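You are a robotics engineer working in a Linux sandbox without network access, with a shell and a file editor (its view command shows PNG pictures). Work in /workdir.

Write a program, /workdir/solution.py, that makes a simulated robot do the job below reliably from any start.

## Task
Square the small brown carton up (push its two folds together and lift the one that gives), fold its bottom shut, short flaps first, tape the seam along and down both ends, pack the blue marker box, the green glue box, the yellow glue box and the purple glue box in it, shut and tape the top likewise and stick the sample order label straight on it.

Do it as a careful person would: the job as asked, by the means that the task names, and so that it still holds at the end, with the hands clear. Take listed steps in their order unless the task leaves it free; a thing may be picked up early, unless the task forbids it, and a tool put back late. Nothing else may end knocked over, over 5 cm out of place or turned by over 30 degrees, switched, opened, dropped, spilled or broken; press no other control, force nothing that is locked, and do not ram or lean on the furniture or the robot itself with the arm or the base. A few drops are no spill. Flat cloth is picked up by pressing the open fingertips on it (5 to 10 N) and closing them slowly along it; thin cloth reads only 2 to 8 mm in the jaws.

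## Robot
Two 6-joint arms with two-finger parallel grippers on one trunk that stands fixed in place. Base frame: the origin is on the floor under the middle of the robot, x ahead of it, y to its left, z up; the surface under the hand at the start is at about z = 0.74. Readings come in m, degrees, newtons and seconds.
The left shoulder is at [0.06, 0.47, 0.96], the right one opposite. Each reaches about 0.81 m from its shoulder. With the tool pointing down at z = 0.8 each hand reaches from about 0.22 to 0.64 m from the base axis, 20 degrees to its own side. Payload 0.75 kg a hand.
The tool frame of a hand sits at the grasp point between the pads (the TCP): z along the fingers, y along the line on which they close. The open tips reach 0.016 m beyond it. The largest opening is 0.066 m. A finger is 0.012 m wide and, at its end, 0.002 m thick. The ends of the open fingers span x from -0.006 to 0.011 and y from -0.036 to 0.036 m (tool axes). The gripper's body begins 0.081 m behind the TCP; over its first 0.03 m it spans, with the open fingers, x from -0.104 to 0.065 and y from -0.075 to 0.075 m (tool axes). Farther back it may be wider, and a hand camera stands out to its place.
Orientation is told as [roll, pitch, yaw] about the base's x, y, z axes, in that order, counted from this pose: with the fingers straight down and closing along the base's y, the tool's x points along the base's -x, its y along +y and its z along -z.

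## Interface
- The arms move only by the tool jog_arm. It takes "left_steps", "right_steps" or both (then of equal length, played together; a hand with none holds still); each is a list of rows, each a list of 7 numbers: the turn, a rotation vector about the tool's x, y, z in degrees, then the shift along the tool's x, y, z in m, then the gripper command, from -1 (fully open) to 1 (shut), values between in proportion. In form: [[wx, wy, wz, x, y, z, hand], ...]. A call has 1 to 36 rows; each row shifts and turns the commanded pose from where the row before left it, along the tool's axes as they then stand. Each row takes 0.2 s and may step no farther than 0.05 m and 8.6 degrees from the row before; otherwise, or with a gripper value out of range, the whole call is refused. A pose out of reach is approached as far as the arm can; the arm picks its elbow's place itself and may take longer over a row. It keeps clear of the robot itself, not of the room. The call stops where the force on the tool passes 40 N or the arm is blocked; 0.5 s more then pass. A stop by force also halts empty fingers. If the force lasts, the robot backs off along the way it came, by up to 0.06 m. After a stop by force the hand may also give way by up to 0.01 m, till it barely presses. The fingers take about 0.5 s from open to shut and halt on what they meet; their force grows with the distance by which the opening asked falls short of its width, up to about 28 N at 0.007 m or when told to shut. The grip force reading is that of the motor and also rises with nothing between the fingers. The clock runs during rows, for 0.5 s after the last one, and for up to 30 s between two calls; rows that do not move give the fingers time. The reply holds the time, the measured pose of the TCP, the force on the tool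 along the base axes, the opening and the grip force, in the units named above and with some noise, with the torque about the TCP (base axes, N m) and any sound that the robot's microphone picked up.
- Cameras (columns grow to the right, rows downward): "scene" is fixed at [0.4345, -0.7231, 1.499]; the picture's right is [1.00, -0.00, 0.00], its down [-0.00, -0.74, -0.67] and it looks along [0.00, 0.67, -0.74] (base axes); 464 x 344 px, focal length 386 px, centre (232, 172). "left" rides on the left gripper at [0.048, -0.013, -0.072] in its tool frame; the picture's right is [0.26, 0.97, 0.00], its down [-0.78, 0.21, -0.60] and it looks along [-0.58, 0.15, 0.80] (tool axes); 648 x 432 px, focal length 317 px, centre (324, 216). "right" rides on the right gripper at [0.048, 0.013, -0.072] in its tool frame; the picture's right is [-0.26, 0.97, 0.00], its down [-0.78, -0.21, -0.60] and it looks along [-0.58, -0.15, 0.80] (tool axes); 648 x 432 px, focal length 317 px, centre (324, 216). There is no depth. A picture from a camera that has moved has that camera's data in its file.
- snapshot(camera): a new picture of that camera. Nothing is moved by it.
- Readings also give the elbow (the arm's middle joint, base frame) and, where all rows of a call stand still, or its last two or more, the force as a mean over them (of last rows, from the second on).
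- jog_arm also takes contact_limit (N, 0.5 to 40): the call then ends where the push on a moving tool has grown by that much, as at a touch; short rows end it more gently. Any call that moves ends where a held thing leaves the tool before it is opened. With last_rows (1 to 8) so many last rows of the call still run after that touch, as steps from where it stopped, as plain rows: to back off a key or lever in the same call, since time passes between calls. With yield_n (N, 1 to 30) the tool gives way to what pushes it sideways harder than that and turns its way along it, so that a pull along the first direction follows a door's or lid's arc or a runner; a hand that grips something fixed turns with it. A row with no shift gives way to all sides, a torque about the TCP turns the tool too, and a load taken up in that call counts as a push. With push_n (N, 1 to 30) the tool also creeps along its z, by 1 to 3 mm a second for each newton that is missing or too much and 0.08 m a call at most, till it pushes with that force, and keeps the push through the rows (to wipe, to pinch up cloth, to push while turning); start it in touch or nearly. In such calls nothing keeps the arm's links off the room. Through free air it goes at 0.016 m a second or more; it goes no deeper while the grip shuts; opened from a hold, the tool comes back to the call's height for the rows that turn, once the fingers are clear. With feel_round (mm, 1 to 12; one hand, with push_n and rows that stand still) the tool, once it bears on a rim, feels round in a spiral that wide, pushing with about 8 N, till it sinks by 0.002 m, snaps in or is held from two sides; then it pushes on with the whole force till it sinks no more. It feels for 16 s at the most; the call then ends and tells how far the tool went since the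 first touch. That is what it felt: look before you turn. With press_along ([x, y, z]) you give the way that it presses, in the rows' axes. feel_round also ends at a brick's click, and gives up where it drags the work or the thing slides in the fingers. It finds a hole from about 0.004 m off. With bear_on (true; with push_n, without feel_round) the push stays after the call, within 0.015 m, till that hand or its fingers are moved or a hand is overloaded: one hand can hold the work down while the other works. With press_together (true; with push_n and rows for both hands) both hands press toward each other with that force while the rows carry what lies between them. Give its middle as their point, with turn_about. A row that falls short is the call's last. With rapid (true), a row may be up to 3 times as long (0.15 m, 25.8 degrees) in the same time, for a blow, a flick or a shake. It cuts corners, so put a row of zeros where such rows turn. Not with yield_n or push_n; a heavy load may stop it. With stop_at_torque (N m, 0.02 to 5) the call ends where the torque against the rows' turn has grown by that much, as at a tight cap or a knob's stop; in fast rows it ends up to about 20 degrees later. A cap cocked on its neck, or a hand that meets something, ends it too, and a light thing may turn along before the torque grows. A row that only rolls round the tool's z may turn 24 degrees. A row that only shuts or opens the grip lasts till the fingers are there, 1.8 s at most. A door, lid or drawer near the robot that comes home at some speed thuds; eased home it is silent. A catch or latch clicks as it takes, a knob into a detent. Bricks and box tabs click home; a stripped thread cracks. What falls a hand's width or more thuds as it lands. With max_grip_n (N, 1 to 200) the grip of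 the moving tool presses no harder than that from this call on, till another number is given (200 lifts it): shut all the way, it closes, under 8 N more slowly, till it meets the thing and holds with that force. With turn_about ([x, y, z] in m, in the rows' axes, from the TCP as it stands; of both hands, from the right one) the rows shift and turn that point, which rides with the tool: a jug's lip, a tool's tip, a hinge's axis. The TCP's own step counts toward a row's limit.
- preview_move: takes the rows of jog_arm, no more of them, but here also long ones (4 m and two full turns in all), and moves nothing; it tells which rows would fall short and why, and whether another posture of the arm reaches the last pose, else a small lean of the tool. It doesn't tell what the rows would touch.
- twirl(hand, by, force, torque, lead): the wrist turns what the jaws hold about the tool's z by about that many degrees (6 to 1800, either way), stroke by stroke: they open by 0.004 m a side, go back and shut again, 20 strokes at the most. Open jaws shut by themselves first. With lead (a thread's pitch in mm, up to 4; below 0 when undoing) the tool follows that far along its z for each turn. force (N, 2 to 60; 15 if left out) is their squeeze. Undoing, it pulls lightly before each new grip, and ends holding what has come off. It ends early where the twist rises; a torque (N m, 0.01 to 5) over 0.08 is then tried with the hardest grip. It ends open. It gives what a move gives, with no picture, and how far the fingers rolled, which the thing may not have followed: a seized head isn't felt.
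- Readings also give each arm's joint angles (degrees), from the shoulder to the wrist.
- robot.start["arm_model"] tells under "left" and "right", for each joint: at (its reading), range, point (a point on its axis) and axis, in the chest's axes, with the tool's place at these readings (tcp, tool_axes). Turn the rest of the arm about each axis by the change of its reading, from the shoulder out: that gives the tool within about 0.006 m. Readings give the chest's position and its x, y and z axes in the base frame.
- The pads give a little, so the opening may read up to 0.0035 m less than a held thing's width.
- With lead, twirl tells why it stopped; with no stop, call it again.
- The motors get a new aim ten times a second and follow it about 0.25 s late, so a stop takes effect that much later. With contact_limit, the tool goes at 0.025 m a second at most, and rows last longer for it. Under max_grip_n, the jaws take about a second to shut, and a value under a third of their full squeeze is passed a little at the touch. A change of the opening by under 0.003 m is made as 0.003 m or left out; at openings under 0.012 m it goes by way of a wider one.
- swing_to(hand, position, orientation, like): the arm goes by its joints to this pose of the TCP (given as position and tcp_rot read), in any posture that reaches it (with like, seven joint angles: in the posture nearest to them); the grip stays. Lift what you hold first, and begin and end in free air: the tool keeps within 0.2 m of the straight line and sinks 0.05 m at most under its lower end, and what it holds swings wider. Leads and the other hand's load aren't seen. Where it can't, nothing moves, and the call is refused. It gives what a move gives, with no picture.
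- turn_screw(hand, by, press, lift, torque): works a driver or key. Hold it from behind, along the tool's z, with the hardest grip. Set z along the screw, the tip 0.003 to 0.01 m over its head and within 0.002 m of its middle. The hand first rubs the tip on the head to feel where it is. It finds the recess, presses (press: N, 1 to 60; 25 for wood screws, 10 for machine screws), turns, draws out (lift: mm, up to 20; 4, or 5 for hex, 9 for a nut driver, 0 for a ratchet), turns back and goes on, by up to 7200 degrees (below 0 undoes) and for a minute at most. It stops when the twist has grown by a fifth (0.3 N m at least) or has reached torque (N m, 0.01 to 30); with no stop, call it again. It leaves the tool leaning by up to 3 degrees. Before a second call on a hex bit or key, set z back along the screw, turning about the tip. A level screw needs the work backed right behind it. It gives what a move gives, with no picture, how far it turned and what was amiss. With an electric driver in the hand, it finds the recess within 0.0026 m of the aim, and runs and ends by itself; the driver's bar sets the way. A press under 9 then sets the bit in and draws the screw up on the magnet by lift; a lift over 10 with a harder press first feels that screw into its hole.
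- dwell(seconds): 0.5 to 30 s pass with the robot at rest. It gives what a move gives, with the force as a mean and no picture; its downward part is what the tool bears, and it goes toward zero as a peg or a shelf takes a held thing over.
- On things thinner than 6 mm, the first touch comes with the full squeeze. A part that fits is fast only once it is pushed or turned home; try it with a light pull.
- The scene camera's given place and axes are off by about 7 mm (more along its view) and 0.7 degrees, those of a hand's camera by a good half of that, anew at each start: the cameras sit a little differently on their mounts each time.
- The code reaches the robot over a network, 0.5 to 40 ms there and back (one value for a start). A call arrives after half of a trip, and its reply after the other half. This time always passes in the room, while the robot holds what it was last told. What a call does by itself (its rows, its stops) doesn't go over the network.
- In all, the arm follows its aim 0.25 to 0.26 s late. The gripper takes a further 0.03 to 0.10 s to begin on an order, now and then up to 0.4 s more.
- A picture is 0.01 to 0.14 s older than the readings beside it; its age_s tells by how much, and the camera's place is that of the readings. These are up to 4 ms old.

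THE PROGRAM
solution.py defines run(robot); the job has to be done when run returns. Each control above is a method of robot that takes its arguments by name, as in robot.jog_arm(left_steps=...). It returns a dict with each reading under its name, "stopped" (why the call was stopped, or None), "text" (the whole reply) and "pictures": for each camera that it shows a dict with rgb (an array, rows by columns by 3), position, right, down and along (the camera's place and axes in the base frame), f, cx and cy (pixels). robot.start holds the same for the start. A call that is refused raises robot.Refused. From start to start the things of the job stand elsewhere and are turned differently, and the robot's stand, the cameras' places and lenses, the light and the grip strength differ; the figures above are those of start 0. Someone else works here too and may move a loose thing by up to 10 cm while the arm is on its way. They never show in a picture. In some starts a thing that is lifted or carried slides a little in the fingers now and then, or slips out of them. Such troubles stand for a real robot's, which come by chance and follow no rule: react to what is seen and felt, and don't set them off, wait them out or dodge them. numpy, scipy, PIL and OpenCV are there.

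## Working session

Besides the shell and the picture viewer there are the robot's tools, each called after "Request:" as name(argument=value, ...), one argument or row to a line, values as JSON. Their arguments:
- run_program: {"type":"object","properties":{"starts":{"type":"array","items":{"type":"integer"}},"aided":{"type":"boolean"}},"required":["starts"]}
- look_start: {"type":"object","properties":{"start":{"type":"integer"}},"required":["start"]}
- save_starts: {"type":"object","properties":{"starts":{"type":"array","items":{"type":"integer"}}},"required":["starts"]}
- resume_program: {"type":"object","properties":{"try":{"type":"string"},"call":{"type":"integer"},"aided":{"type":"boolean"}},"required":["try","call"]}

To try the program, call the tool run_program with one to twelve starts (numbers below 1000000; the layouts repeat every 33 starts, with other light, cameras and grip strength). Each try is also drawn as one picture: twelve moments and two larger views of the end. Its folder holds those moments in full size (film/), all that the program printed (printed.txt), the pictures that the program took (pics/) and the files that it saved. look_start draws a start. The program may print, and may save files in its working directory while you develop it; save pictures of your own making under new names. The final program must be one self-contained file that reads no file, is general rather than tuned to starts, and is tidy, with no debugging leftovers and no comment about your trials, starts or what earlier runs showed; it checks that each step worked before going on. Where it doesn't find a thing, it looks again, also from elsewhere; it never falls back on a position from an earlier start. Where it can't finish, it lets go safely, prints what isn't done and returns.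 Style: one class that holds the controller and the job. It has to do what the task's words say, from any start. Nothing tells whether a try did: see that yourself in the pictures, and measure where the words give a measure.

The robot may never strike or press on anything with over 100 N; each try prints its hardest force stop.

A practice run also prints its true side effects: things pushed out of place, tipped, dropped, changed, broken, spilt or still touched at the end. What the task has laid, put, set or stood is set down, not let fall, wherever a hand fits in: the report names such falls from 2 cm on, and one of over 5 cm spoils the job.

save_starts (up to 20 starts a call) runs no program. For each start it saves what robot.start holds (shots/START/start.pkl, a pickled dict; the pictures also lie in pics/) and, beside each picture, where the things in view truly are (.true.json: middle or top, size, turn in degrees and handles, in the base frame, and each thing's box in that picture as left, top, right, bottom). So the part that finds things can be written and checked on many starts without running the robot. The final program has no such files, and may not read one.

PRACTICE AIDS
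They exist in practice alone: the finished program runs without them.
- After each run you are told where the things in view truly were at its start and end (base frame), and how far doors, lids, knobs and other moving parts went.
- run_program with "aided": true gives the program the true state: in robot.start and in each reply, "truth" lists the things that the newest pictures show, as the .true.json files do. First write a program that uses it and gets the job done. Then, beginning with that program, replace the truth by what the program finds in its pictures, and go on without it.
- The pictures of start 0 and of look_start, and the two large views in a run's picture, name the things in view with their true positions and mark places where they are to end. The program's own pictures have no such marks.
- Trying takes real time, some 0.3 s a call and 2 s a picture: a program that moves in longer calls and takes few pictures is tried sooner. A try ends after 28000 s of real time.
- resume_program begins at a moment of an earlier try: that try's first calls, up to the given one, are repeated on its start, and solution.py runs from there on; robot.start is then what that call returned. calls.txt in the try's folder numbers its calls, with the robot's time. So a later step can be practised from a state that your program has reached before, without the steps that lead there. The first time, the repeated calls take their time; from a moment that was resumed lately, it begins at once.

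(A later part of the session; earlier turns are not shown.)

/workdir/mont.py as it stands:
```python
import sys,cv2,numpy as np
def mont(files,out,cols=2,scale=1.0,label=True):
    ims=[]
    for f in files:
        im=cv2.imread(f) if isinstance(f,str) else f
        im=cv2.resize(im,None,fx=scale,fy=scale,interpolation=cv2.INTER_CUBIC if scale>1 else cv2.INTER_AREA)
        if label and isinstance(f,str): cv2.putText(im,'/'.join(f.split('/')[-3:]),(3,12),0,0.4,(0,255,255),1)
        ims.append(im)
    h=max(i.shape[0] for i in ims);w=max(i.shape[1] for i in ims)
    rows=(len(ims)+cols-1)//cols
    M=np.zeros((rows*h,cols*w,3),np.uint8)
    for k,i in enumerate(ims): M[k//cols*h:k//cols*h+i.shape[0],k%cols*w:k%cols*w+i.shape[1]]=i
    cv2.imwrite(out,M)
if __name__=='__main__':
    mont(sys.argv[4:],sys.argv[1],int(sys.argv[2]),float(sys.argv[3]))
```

View /workdir/v/a.png

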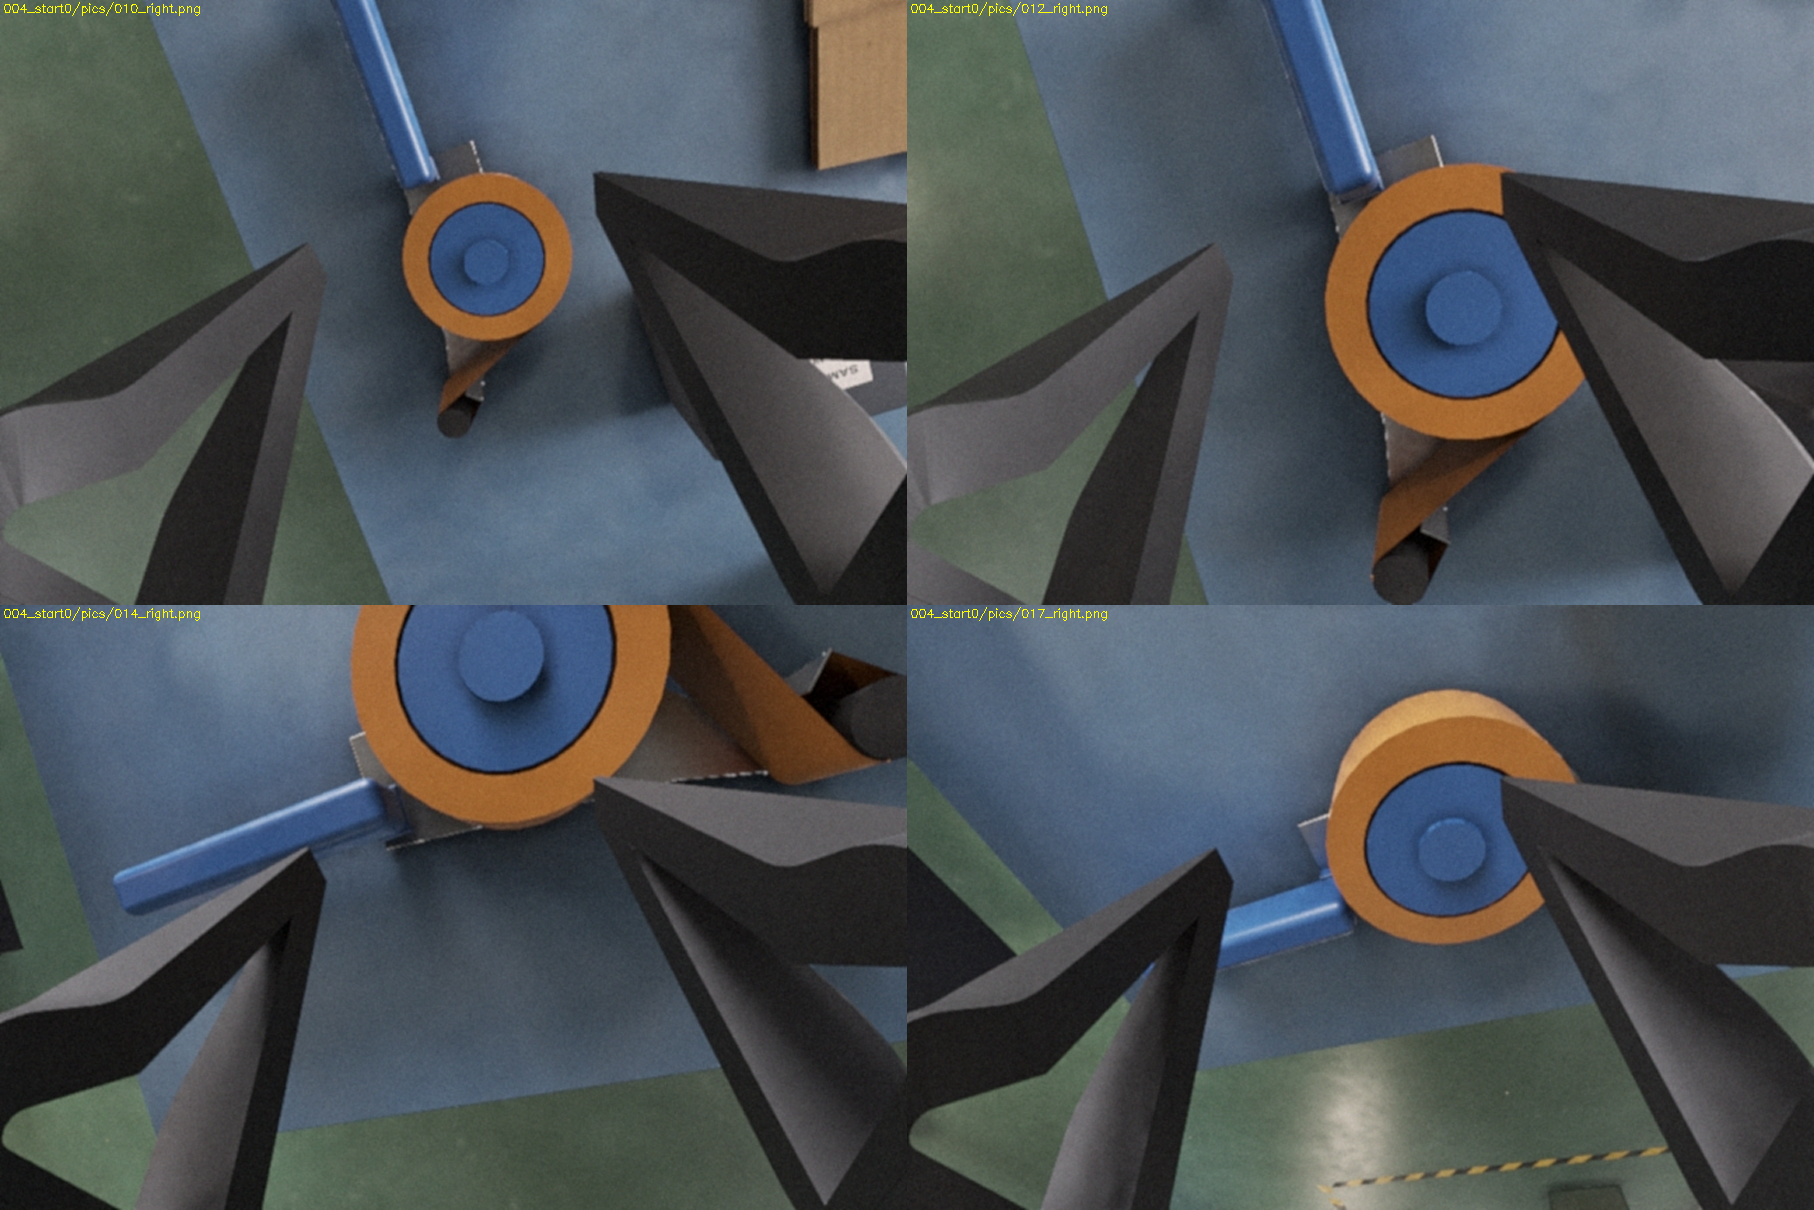

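View /workdir/runs/004_start0/film.png

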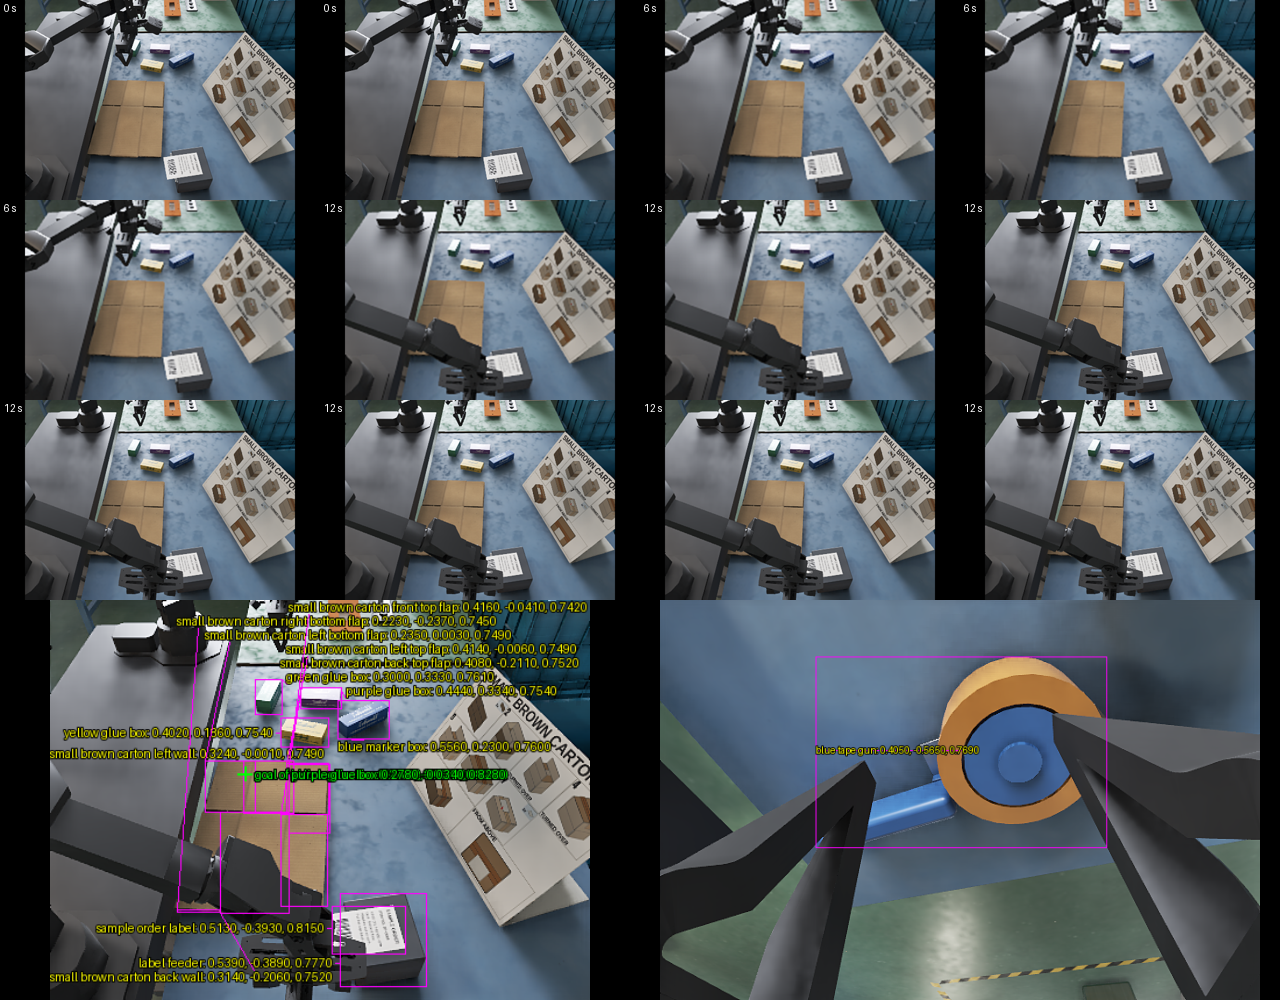

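```bash
cd /workdir; cat > kin.py <<'E'
import numpy as np, pickle
from scipy.spatial.transform import Rotation as Rot
R0=np.diag([-1.,1,-1])
def rpy(r): return Rot.from_euler('xyz',r,degrees=True).as_matrix()@R0
def torpy(R): return Rot.from_matrix(R@R0).as_euler('xyz',degrees=True)
def fk_model(m,q):
    T=np.eye(4)
    for a,p,q0,qq in zip(m['axis'],m['point'],m['at'],q):
        a=np.array(a);p=np.array(p)
        if np.linalg.norm(a)<.5: continue
        R=Rot.from_rotvec(a/np.linalg.norm(a)*np.radians(qq-q0)).as_matrix()
        A=np.eye(4);A[:3,:3]=R;A[:3,3]=p-R@p
        T=T@A
    E=np.eye(4);E[:3,:3]=np.array(m['tool_axes']).T;E[:3,3]=m['tcp']
    return T@E
if __name__=='__main__':
    np.set_printoptions(precision=4,suppress=True)
    for s in [0,1,2]:
      d=pickle.load(open(f'shots/{s}/start.pkl','rb'))
      for h in ['left','right']:
        m=d['arm_model'][h]
        print(h,fk_model(m,[0]*7)[:3].ravel())
        if s==0:
          T=np.eye(4)
          for a,p,q0 in zip(m['axis'],m['point'],m['at']):
            a=np.array(a);p=np.array(p)
            if np.linalg.norm(a)<.5: continue
            print('  ',T[:3,:3]@a,T[:3,:3]@p+T[:3,3])
            R=Rot.from_rotvec(a/np.linalg.norm(a)*np.radians(-q0)).as_matrix()
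            A=np.eye(4);A[:3,:3]=R;A[:3,3]=p-R@p
            T=T@A
E
python3 kin.py; python3 - <<'E'
import pickle,numpy as np
np.set_printoptions(precision=4,suppress=True)
from kin import *
for s in range(8):
    d=pickle.load(open(f'/workdir/shots/{s}/start.pkl','rb'))
    for h in ['left','right']:
        p=d['pictures'][h];R=rpy(d[h+'_tcp_rot'])
        print(s,h,R.T@(p['position']-d[h+'_position']),R.T@p['right'],R.T@p['along'],p['f'],p['rgb'].shape)
    p=d['pictures']['scene'];print(p['position'],p['f'],p['rgb'].shape)
E
```

```text
left [ 1.      0.0009 -0.0007  0.1195 -0.0009  1.     -0.0001  0.47    0.0007
  0.      1.      0.7998]
   [ 0.  0. -1.] [ 0.06   0.47  -0.048]
   [0.0001 1.     0.    ] [0.06 0.47 0.  ]
   [ 0.0001  1.     -0.    ] [0.1195 0.47   0.3   ]
   [ 0.      0.0001 -1.    ] [0.1195 0.47   0.5001]
   [0.0001 1.     0.    ] [0.1196 0.47   0.6   ]
   [-0.0001  0.0001 -1.    ] [0.1195 0.47   0.7048]
right [ 1.     -0.0009 -0.0008  0.1193  0.0008  1.      0.0001 -0.4699  0.0008
 -0.0001  1.      0.7998]
   [0. 0. 1.] [ 0.06   -0.47   -0.0481]
   [0.     0.9999 0.    ] [ 0.06 -0.47 -0.  ]
   [0.     0.9999 0.    ] [ 0.1195 -0.47    0.2999]
   [-0.0001 -0.      1.    ] [ 0.1194 -0.47    0.5   ]
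   [ 0.0001  1.     -0.0001] [ 0.1194 -0.47    0.5999]
   [-0.      0.0001  1.    ] [ 0.1194 -0.47    0.7047]
left [ 1.      0.0008 -0.0007  0.1195 -0.0008  1.      0.      0.4701  0.0007
 -0.      1.      0.7996]
right [ 1.     -0.0008 -0.0008  0.1193  0.0008  1.      0.     -0.47    0.0008
 -0.      1.      0.7998]
left [ 1.      0.0007 -0.0007  0.1194 -0.0006  1.     -0.0002  0.4699  0.0007
  0.0002  1.      0.7997]
right [ 1.     -0.0007 -0.0007  0.1196  0.0007  1.      0.0001 -0.47    0.0006
 -0.      1.      0.7998]
0 left [ 0.0488 -0.0128 -0.0716] [ 0.2563  0.9665 -0.0015] [-0.5774  0.1544  0.8018] 316.8 (432, 648, 3)
0 right [ 0.0477  0.0125 -0.0732] [-0.2558  0.9667 -0.0008] [-0.5765 -0.1519  0.8028] 316.8 (432, 648, 3)
[ 0.4345 -0.7231  1.499 ] 386.5 (344, 464, 3)
1 left [ 0.0481 -0.0131 -0.0718] [0.2565 0.9666 0.0007] [-0.5782  0.1528  0.8014] 316.8 (432, 648, 3)
1 right [ 0.0485  0.0129 -0.0731] [-0.2551  0.9669 -0.0019] [-0.5785 -0.1511  0.8015] 316.8 (432, 648, 3)
[ 0.2622 -1.0027  1.7733] 472.6 (344, 464, 3)
2 left [ 0.0479 -0.0123 -0.0717] [ 0.2553  0.9669 -0.0007] [-0.5761  0.1526  0.803 ] 316.8 (432, 648, 3)
2 right [ 0.0486  0.0121 -0.0734] [-0.257   0.9663 -0.0022] [-0.5764 -0.1515  0.8031] 316.8 (432, 648, 3)
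[0.0556 0.7972 1.4743] 398.8 (344, 464, 3)
3 left [ 0.0484 -0.0132 -0.0716] [ 0.2567  0.9665 -0.0001] [-0.5762  0.1531  0.8028] 316.8 (432, 648, 3)
3 right [ 0.0485  0.0132 -0.0731] [-0.2554  0.9668 -0.0011] [-0.5778 -0.1517  0.802 ] 316.8 (432, 648, 3)
[0.4036 0.8337 1.4471] 425.4 (344, 464, 3)
4 left [ 0.0484 -0.0135 -0.0719] [0.2553 0.9669 0.0003] [-0.5762  0.1519  0.803 ] 316.8 (432, 648, 3)
4 right [ 0.0482  0.013  -0.073 ] [-0.2566  0.9665  0.0005] [-0.576  -0.1534  0.8029] 316.8 (432, 648, 3)
[-0.3257 -0.5559  1.8763] 472.6 (344, 464, 3)
5 left [ 0.048  -0.0124 -0.0714] [0.2577 0.9663 0.0003] [-0.5791  0.1541  0.8005] 316.8 (432, 648, 3)
5 right [ 0.0483  0.0123 -0.073 ] [-0.2543  0.9671 -0.0017] [-0.58   -0.151   0.8005] 316.8 (432, 648, 3)
[ 0.3617 -0.6824  1.4454] 382.6 (344, 464, 3)
6 left [ 0.0482 -0.0124 -0.0712] [0.2563 0.9666 0.0003] [-0.5761  0.1526  0.8031] 316.8 (432, 648, 3)
6 right [ 0.0481  0.0125 -0.0733] [-0.2561  0.9666  0.001 ] [-0.5759 -0.1535  0.8031] 316.8 (432, 648, 3)
[0.0921 1.1415 1.5226] 472.6 (344, 464, 3)
7 left [ 0.0483 -0.0122 -0.072 ] [ 0.2568  0.9665 -0.0008] [-0.5762  0.1539  0.8026] 316.8 (432, 648, 3)
7 right [ 0.0494  0.0127 -0.0722] [-0.2552  0.9668 -0.0011] [-0.5771 -0.1515  0.8025] 316.8 (432, 648, 3)
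[-0.8139 -1.0602  2.2698] 472.6 (344, 464, 3)
```

```bash
cd /workdir; cat > kin.py <<'E'
import numpy as np
from scipy.spatial.transform import Rotation as Rot
R0=np.diag([-1.,1,-1])
def rpy(r): return Rot.from_euler('xyz',r,degrees=True).as_matrix()@R0
def torpy(R): return Rot.from_matrix(R@R0).as_euler('xyz',degrees=True)
def rx(a): c,s=np.cos(np.radians(a)),np.sin(np.radians(a)); return np.array([[1,0,0],[0,c,-s],[0,s,c]])
def ry(a): c,s=np.cos(np.radians(a)),np.sin(np.radians(a)); return np.array([[c,0,s],[0,1,0],[-s,0,c]])
def rz(a): c,s=np.cos(np.radians(a)),np.sin(np.radians(a)); return np.array([[c,-s,0],[s,c,0],[0,0,1]])
SH={'left':np.array([.06,.47,.96]),'right':np.array([.06,-.47,.96])}
SG={'left':np.array([-1,1,1,-1,1,-1.]),'right':np.ones(6)}
LO=np.array([-175,-104,2,-175,-105,-175.]);HI=np.array([175,70,178,175,126,175.])
def six(q7): return np.array(q7)[[0,1,3,4,5,6]]
def seven(q): return [float(x) for x in np.insert(q,2,0.)]
def fk(h,q,full=False):
    q=q*SG[h]
    R1=rz(q[0])@ry(q[1]); e=SH[h]+R1@[.0595,0,.3]
    R2=R1@ry(q[2]); w=e+R2@[0,0,.3]
    R=R2@rz(q[3])@ry(q[4])@rz(q[5]); p=w+R@[0,0,.2]
    return (p,R,e,w) if full else (p,R)
def ik(h,p,R):
    w=np.asarray(p)-R[:,2]*.2-SH[h]
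    L1=np.hypot(.0595,.3);a0=np.degrees(np.arctan2(.0595,.3))
    q1=np.degrees(np.arctan2(w[1],w[0]));r=np.hypot(w[0],w[1]);d=np.hypot(r,w[2])
    c=(d*d-L1*L1-.09)/(2*L1*.3)
    if abs(c)>1: return []
    b=np.degrees(np.arccos(c))
    q2=np.degrees(np.arctan2(r,w[2])-np.arctan2(.3*np.sin(np.radians(b)),L1+.3*c))-a0
    q3=b+a0
    M=(rz(q1)@ry(q2+q3)).T@R
    out=[]
    for s in (1,-1):
        q5=s*np.degrees(np.arccos(np.clip(M[2,2],-1,1)))
        q4=np.degrees(np.arctan2(s*M[1,2],s*M[0,2]));q6=np.degrees(np.arctan2(s*M[2,1],-s*M[2,0]))
        q=np.array([q1,q2,q3,q4,q5,q6])*SG[h]
        if np.all(q>=LO) and np.all(q<=HI): out.append(q)
    return out
E
python3 - <<'E'
from kin import *
np.set_printoptions(precision=3,suppress=True)
print(ik('left',[0.361, 0.211, 1.0027],rpy([.5,.6,0])))
print(ik('right',[0.417, -0.6178, 0.8644],rpy([-2.1, 31.0, -90.5])))
for p,o in [([0.58,0.0,1.0],[0,-20,0]),([0.56,0.0,1.0],[0,-20,0]),([0.56,0.0,.98],[0,-25,0]),([0.58,-0.1,.98],[0,-25,0]),([0.58,-0.2,.98],[0,-25,0])]:
    print(ik('left',p,rpy(o)),ik('right',p,rpy(o)))
E
python3 - <<'E'
import json
for s in (14,29):
  for c in ['scene','left','right']:
    for t in json.load(open(f'/workdir/shots/{s}/pics/000_{c}.true.json'))['things']:
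        if t['name']=='leaflet': print(t)
E
```

```text
[array([40.705,  8.511, 90.156,  0.012, 82.114, 40.7  ])]
[array([-34.609,  27.24 ,  95.848,  24.456,  78.44 ,  45.729]), array([ -34.609,   27.24 ,   95.848, -155.544,  -78.44 , -134.271])]
[] []
[] []
[] []
[] [array([ 40.353,  59.314,  11.35 , -15.881,  89.781,  37.66 ]), array([  40.353,   59.314,   11.35 ,  164.119,  -89.781, -142.34 ])]
[] [array([ 31.799,  32.909,  60.583, -14.159,  65.561,  35.291]), array([  31.799,   32.909,   60.583,  165.841,  -65.561, -144.709])]
{'name': 'leaflet', 'centre': [0.73, -0.1, 0.873], 'size': [0.42, 0.193, 0.265], 'yaw': -93.0, 'tilt': 0, 'foot_top_z': [0.74, 1.005], 'box': [238, 68, 349, 182]}
{'name': 'leaflet', 'centre': [0.73, -0.1, 0.873], 'size': [0.42, 0.193, 0.265], 'yaw': -93.0, 'tilt': 0, 'foot_top_z': [0.74, 1.005], 'box': [0, 248, 216, 432]}
{'name': 'leaflet', 'centre': [0.73, -0.1, 0.873], 'size': [0.42, 0.193, 0.265], 'yaw': -93.0, 'tilt': 0, 'foot_top_z': [0.74, 1.005], 'box': [242, 245, 575, 432]}
{'name': 'leaflet', 'centre': [0.691, 0.072, 0.873], 'size': [0.42, 0.193, 0.265], 'yaw': -89.0, 'tilt': 0, 'foot_top_z': [0.74, 1.005], 'box': [241, 83, 347, 209]}
{'name': 'leaflet', 'centre': [0.691, 0.072, 0.873], 'size': [0.42, 0.193, 0.265], 'yaw': -89.0, 'tilt': 0, 'foot_top_z': [0.74, 1.005], 'box': [0, 198, 240, 432]}
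{'name': 'leaflet', 'centre': [0.691, 0.072, 0.873], 'size': [0.42, 0.193, 0.265], 'yaw': -89.0, 'tilt': 0, 'foot_top_z': [0.74, 1.005], 'box': [280, 269, 579, 432]}
```

```bash
cd /workdir; cat > solution.py <<'E'
import numpy as np, cv2, json, time
def run(robot):
    def go(h,p,o):
        try:
            r=robot.swing_to(hand=h,position=p,orientation=o); print(h,p,o,r[h+'_position'],r[h+'_tcp_rot'],r[h+'_joint angles'],r['time'])
        except robot.Refused as e: print('refused',e)
        r=robot.snapshot(camera=h)
    robot.jog_arm(left_steps=[[0,0,0,0,0,0,-1]]*2,right_steps=[[0,0,0,0,0,0,-1]]*2)
    go('left',[0.36,0.4,1.0],[0,0,0])
    go('right',[0.58,-0.13,0.99],[0,-30,10])
    go('right',[0.63,-0.18,0.97],[0,-35,10])
    go('right',[0.62,-0.08,0.97],[0,-40,25])
    go('right',[0.62,-0.10,0.90],[0,-40,20])
    go('right',[0.62,-0.2,0.90],[0,-40,10])
    go('right',[0.62,-0.25,0.97],[0,-35,0])
    go('right',[0.40,-0.40,0.90],[0,-10,0])
    go('right',[0.40,-0.40,0.83],[0,-40,0])
    go('right',[0.48,-0.47,0.85],[0,-20,80])
    go('right',[0.56,-0.60,0.82],[0,0,90])
    go('right',[0.60,-0.56,0.82],[0,-10,175])
E
```

```text
(no output)
```

Request:
run_program(
  starts=[0],
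)

```text
start 0: the program ran to its end; ended at 16 s after 25 calls; force stops 3, the hardest at 60 N; side effects: sample label is still touched; picture: runs/005_start0/film.png
truly, at the start (base frame, m): small brown carton middle [0.323, -0.036, 0.742], turned -93.0 degrees; blue marker box middle [0.556, 0.23, 0.76], turned 36.0 degrees; small brown carton inside top [0.278, -0.034, 0.828], turned -93.0 degrees; green glue box middle [0.3, 0.333, 0.761], turned 77.0 degrees; yellow glue box middle [0.402, 0.186, 0.754], turned -17.0 degrees; purple glue box middle [0.444, 0.334, 0.754], turned -5.0 degrees; sample order label middle [0.513, -0.393, 0.815], turned -82.0 degrees; small brown carton back wall middle [0.314, -0.206, 0.752], turned to 178.0 degrees (shut 90.0, open 0.0); small brown carton left wall middle [0.324, -0.001, 0.749], turned to 2.0 degrees (shut 90.0, open 0.0); small brown carton back top flap middle [0.408, -0.211, 0.752], turned to 0.0 degrees (shut 90.0, open 0.0); small brown carton front top flap middle [0.416, -0.041, 0.742], turned to 0.0 degrees (shut 90.0, open 0.0); small brown carton left top flap middle [0.414, -0.006, 0.749], turned to 0.0 degrees (shut 90.0, open 0.0); small brown carton back bottom flap middle [0.221, -0.201, 0.752], turned to 0.0 degrees (shut 90.0, open 0.0); small brown carton right wall middle [0.313, -0.241, 0.745], turned to 2.0 degrees (shut 90.0, open 0.0); small brown carton front bottom flap middle [0.229, -0.032, 0.742], turned to 0.0 degrees (shut 90.0, open 0.0); small brown carton left bottom flap middle [0.235, 0.003, 0.749], turned to 0.0 degrees (shut 90.0, open 0.0)
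truly, at the end (base frame, m): blue marker box middle [0.556, 0.23, 0.76], turned 36.0 degrees; small brown carton inside top [0.278, -0.034, 0.828], turned -93.0 degrees; green glue box middle [0.3, 0.333, 0.761], turned 77.0 degrees; yellow glue box middle [0.402, 0.186, 0.754], turned -17.0 degrees; purple glue box middle [0.444, 0.334, 0.754], turned -5.0 degrees; sample order label middle [0.514, -0.393, 0.815], turned -81.0 degrees; label feeder middle [0.54, -0.389, 0.777], turned -81.0 degrees; blue tape gun middle [0.405, -0.565, 0.769], turned 4.0 degrees; small brown carton right top flap middle [0.402, -0.246, 0.745], turned to -0.0 degrees (shut 90.0, open 0.0); small brown carton back top flap middle [0.408, -0.211, 0.752], turned to 0.0 degrees (shut 90.0, open 0.0); small brown carton back wall middle [0.314, -0.206, 0.752], turned to 178.0 degrees (shut 90.0, open 0.0); small brown carton right bottom flap middle [0.223, -0.237, 0.745], turned to -0.0 degrees (shut 90.0, open 0.0); small brown carton back bottom flap middle [0.221, -0.201, 0.752], turned to 0.0 degrees (shut 90.0, open 0.0); small brown carton front top flap middle [0.416, -0.041, 0.742], turned to 0.0 degrees (shut 90.0, open 0.0); small brown carton left top flap middle [0.414, -0.006, 0.749], turned to 0.0 degrees (shut 90.0, open 0.0); small brown carton left wall middle [0.324, -0.001, 0.749], turned to 2.0 degrees (shut 90.0, open 0.0)
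truly, parts that move: small brown carton back wall turns from 90 (shut) to 0 (open) degrees: 178 at the start, 178 to 178 on the way, 178 at the end; small brown carton left wall turns from 90 (shut) to 0 (open) degrees: 2 at the start, 2 to 2 on the way, 2 at the end; small brown carton back top flap turns from 90 (shut) to 0 (open) degrees: 0 at the start, 0 to 0 on the way, 0 at the end; small brown carton front top flap turns from 90 (shut) to 0 (open) degrees: 0 at the start, 0 to 0 on the way, 0 at the end; small brown carton left top flap turns from 90 (shut) to 0 (open) degrees: 0 at the start, 0 to 0 on the way, 0 at the end; small brown carton back bottom flap turns from 90 (shut) to 0 (open) degrees: 0 at the start, 0 to 0 on the way, 0 at the end; small brown carton right wall turns from 90 (shut) to 0 (open) degrees: 2 at the start, 2 to 2 on the way, 2 at the end; small brown carton front bottom flap turns from 90 (shut) to 0 (open) degrees: 0 at the start, 0 to 0 on the way, 0 at the end
left [0.36, 0.4, 1.0] [0, 0, 0] [0.361, 0.398, 0.9919] [0.5, 1.6, -0.1] [13.5, -6.7, 0.0, 110.8, -0.2, 77.6, 13.4] 2.2
right [0.58, -0.13, 0.99] [0, -30, 10] [0.5753, -0.131, 0.9799] [-0.4, -28.3, 10.1] [37.5, 38.1, 0.0, 52.6, -14.4, 64.7, 30.8] 3.5
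right [0.63, -0.18, 0.97] [0, -35, 10] [0.6282, -0.1781, 0.9657] [-0.2, -34.3, 9.9] [30.9, 38.7, 0.0, 56.3, -14.7, 53.6, 26.4] 4.5
right [0.62, -0.08, 0.97] [0, -40, 25] [0.6182, -0.0842, 0.958] [-0.6, -38.2, 25.1] [37.0, 46.2, 0.0, 45.7, -10.1, 51.1, 15.7] 5.5
right [0.62, -0.1, 0.9] [0, -40, 20] [0.618, -0.0988, 0.8949] [-0.3, -39.4, 20.4] [36.8, 46.1, 0.0, 58.5, -17.1, 38.5, 26.3] 6.5
right [0.62, -0.2, 0.9] [0, -40, 10] [0.6161, -0.2001, 0.8695] [-1.2, -37.1, 11.0] [29.9, 38.5, 0.0, 77.0, -24.1, 31.6, 36.1] 7.6
right [0.62, -0.25, 0.97] [0, -35, 0] [0.6165, -0.2498, 0.9352] [-1.8, -31.9, 1.3] [26.4, 32.9, 0.0, 71.6, -19.7, 48.6, 35.2] 8.7
right [0.4, -0.4, 0.9] [0, -10, 0] [0.399, -0.3996, 0.8895] [-0.4, -8.2, 0.3] [13.0, 2.4, 0.0, 122.2, -2.9, 47.7, 14.5] 10.5
right [0.4, -0.4, 0.83] [0, -40, 0] [0.4007, -0.3997, 0.8307] [0.4, -39.8, -0.2] [18.1, 5.9, 0.0, 147.6, 44.0, -16.3, -28.6] 12.5
right [0.48, -0.47, 0.85] [0, -20, 80] [0.4377, -0.3963, 0.821] [-2.5, -25.7, 32.7] [6.6, 12.2, 0.0, 130.9, 35.1, 15.2, -57.9] 14.1
right [0.56, -0.6, 0.82] [0, 0, 90] [0.4366, -0.3977, 0.8219] [-1.1, -24.1, 34.5] [5.4, 12.5, 0.0, 129.3, 33.4, 19.4, -58.8] 15.1
right [0.6, -0.56, 0.82] [0, -10, 175] [0.4431, -0.395, 0.8253] [7.3, -22.1, 19.4] [4.7, 13.5, 0.0, 126.2, 32.2, 24.0, -43.9] 16.5
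```

```bash
cd /workdir; P=runs/005_start0/pics; ls $P; python3 - <<'E'
import glob,cv2
from mont import mont
f=sorted(glob.glob('/workdir/runs/005_start0/pics/*right.png'))[1:]
mont([cv2.rotate(cv2.imread(x),cv2.ROTATE_180) for x in f[:6]],'v/a.png',2,1.45)
mont([cv2.rotate(cv2.imread(x),cv2.ROTATE_180) for x in f[6:8]],'v/b.png',2,1.2)
E
```

```text
000_left.json
000_left.png
000_right.json
000_right.png
000_scene.json
000_scene.png
003_left.json
003_left.png
005_right.json
005_right.png
007_right.json
007_right.png
010_right.json
010_right.png
012_right.json
012_right.png
014_right.json
014_right.png
016_right.json
016_right.png
018_right.json
018_right.png
021_right.json
021_right.png
023_right.json
023_right.png
025_right.json
025_right.png
027_right.json
027_right.png
```

View /workdir/v/a.png

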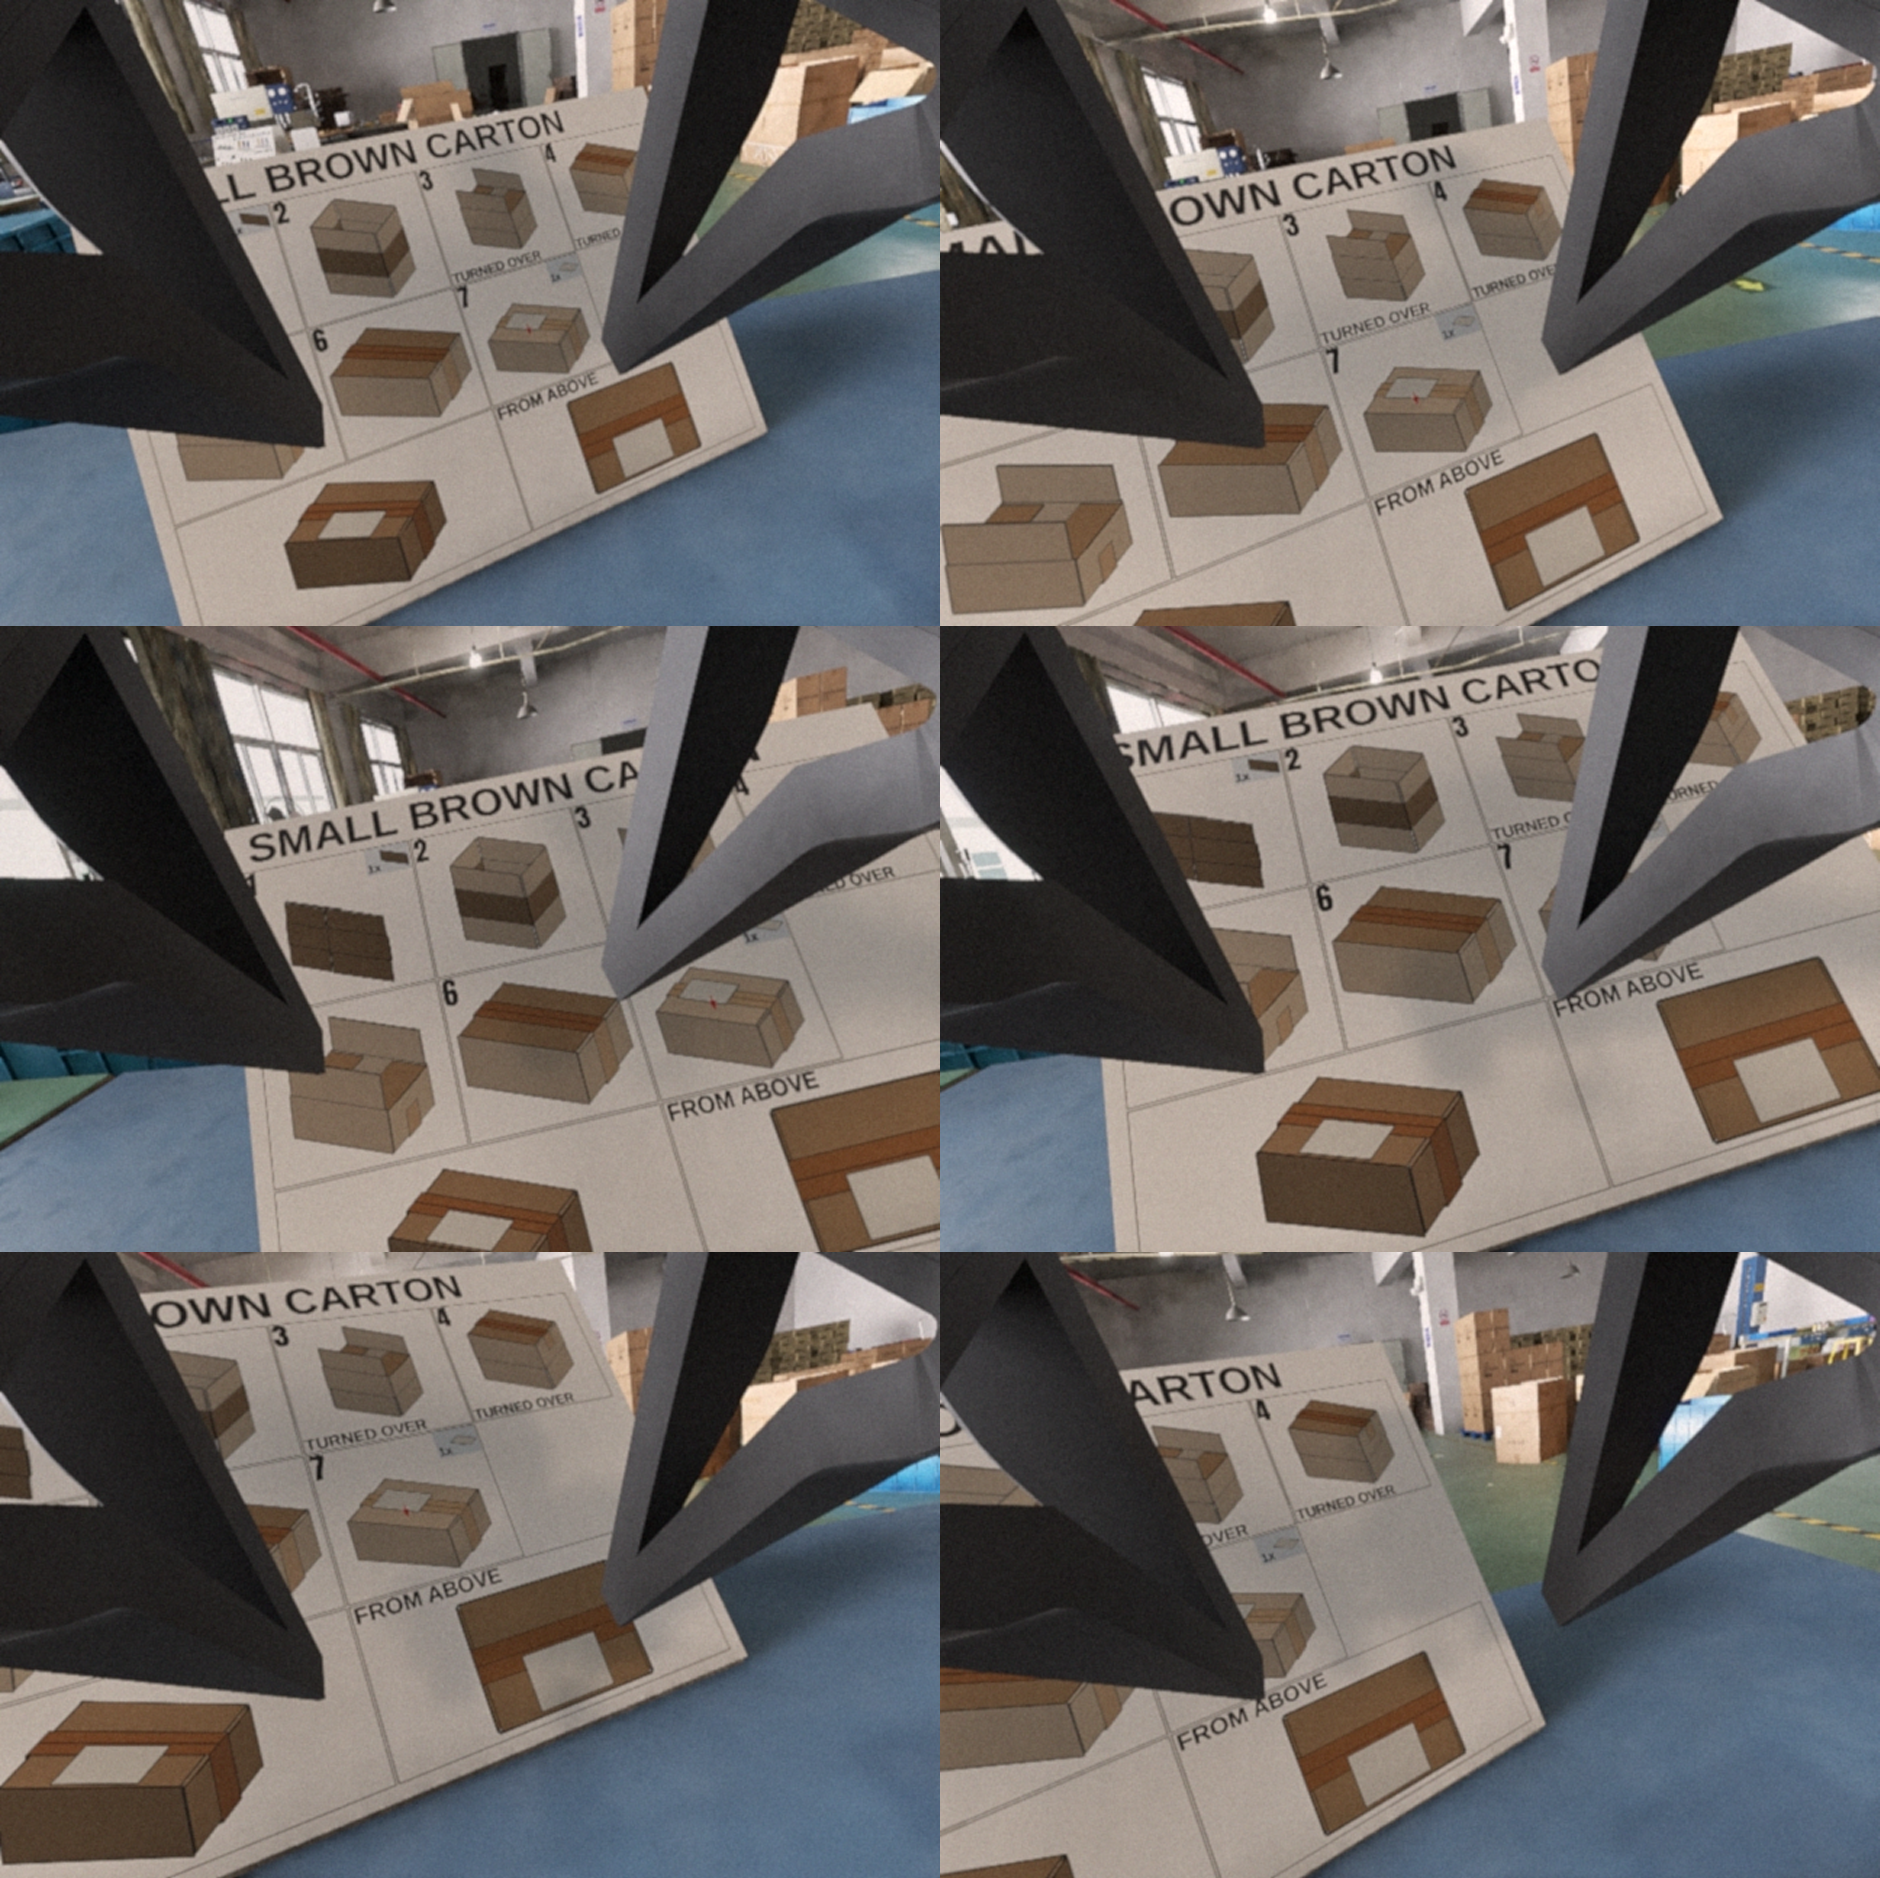

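View /workdir/v/b.png

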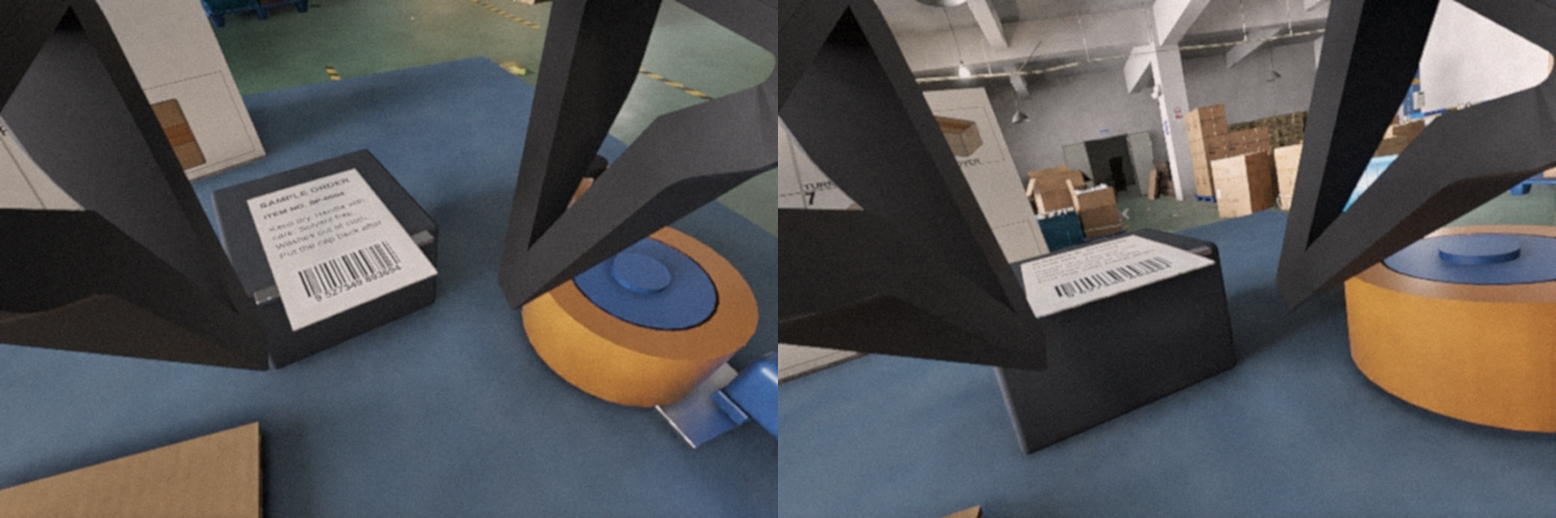

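```bash
cd /workdir
python3 - <<'E'
import pickle,json,cv2,numpy as np
from kin import *
from mont import mont
def proj(p,X):
    d=np.atleast_2d(X)-p['position'];z=d@p['along']
    return np.c_[p['cx']+p['f']*(d@p['right'])/z,p['cy']+p['f']*(d@p['down'])/z]
ims=[]
for s in [1,3,9,14,21,30]:
    d=pickle.load(open(f'shots/{s}/start.pkl','rb'))
    T={}
    for c in ['scene','left','right']:
        for t in json.load(open(f'shots/{s}/pics/000_{c}.true.json'))['things']: T[t['name']]=t
    for c in ['left','right']:
        p=d['pictures'][c];im=p['rgb'][:,:,::-1].copy()
        for n,t in T.items():
            if 'centre' in t and 'size' in t:
                C=np.array([[a,b,.5] for a,b in [(-.5,-.5),(.5,-.5),(.5,.5),(-.5,.5)]])*t['size']
                if n=='small brown carton': C=np.array([[-.12,-.135,.005],[.29,-.135,.005],[.29,.135,.005],[-.12,.135,.005]])
                X=C@rz(t['yaw']).T+t['centre']
                if ((X-p['position'])@p['along']).min()>0.02: cv2.polylines(im,[np.int32(proj(p,X))],True,(0,0,255),1,cv2.LINE_AA)
        ims.append(im)
mont(ims,'v/a.png',4,0.7)
E
python3 -c "
import mujoco; print(mujoco.__version__)"
```

```text
3.10.0
```

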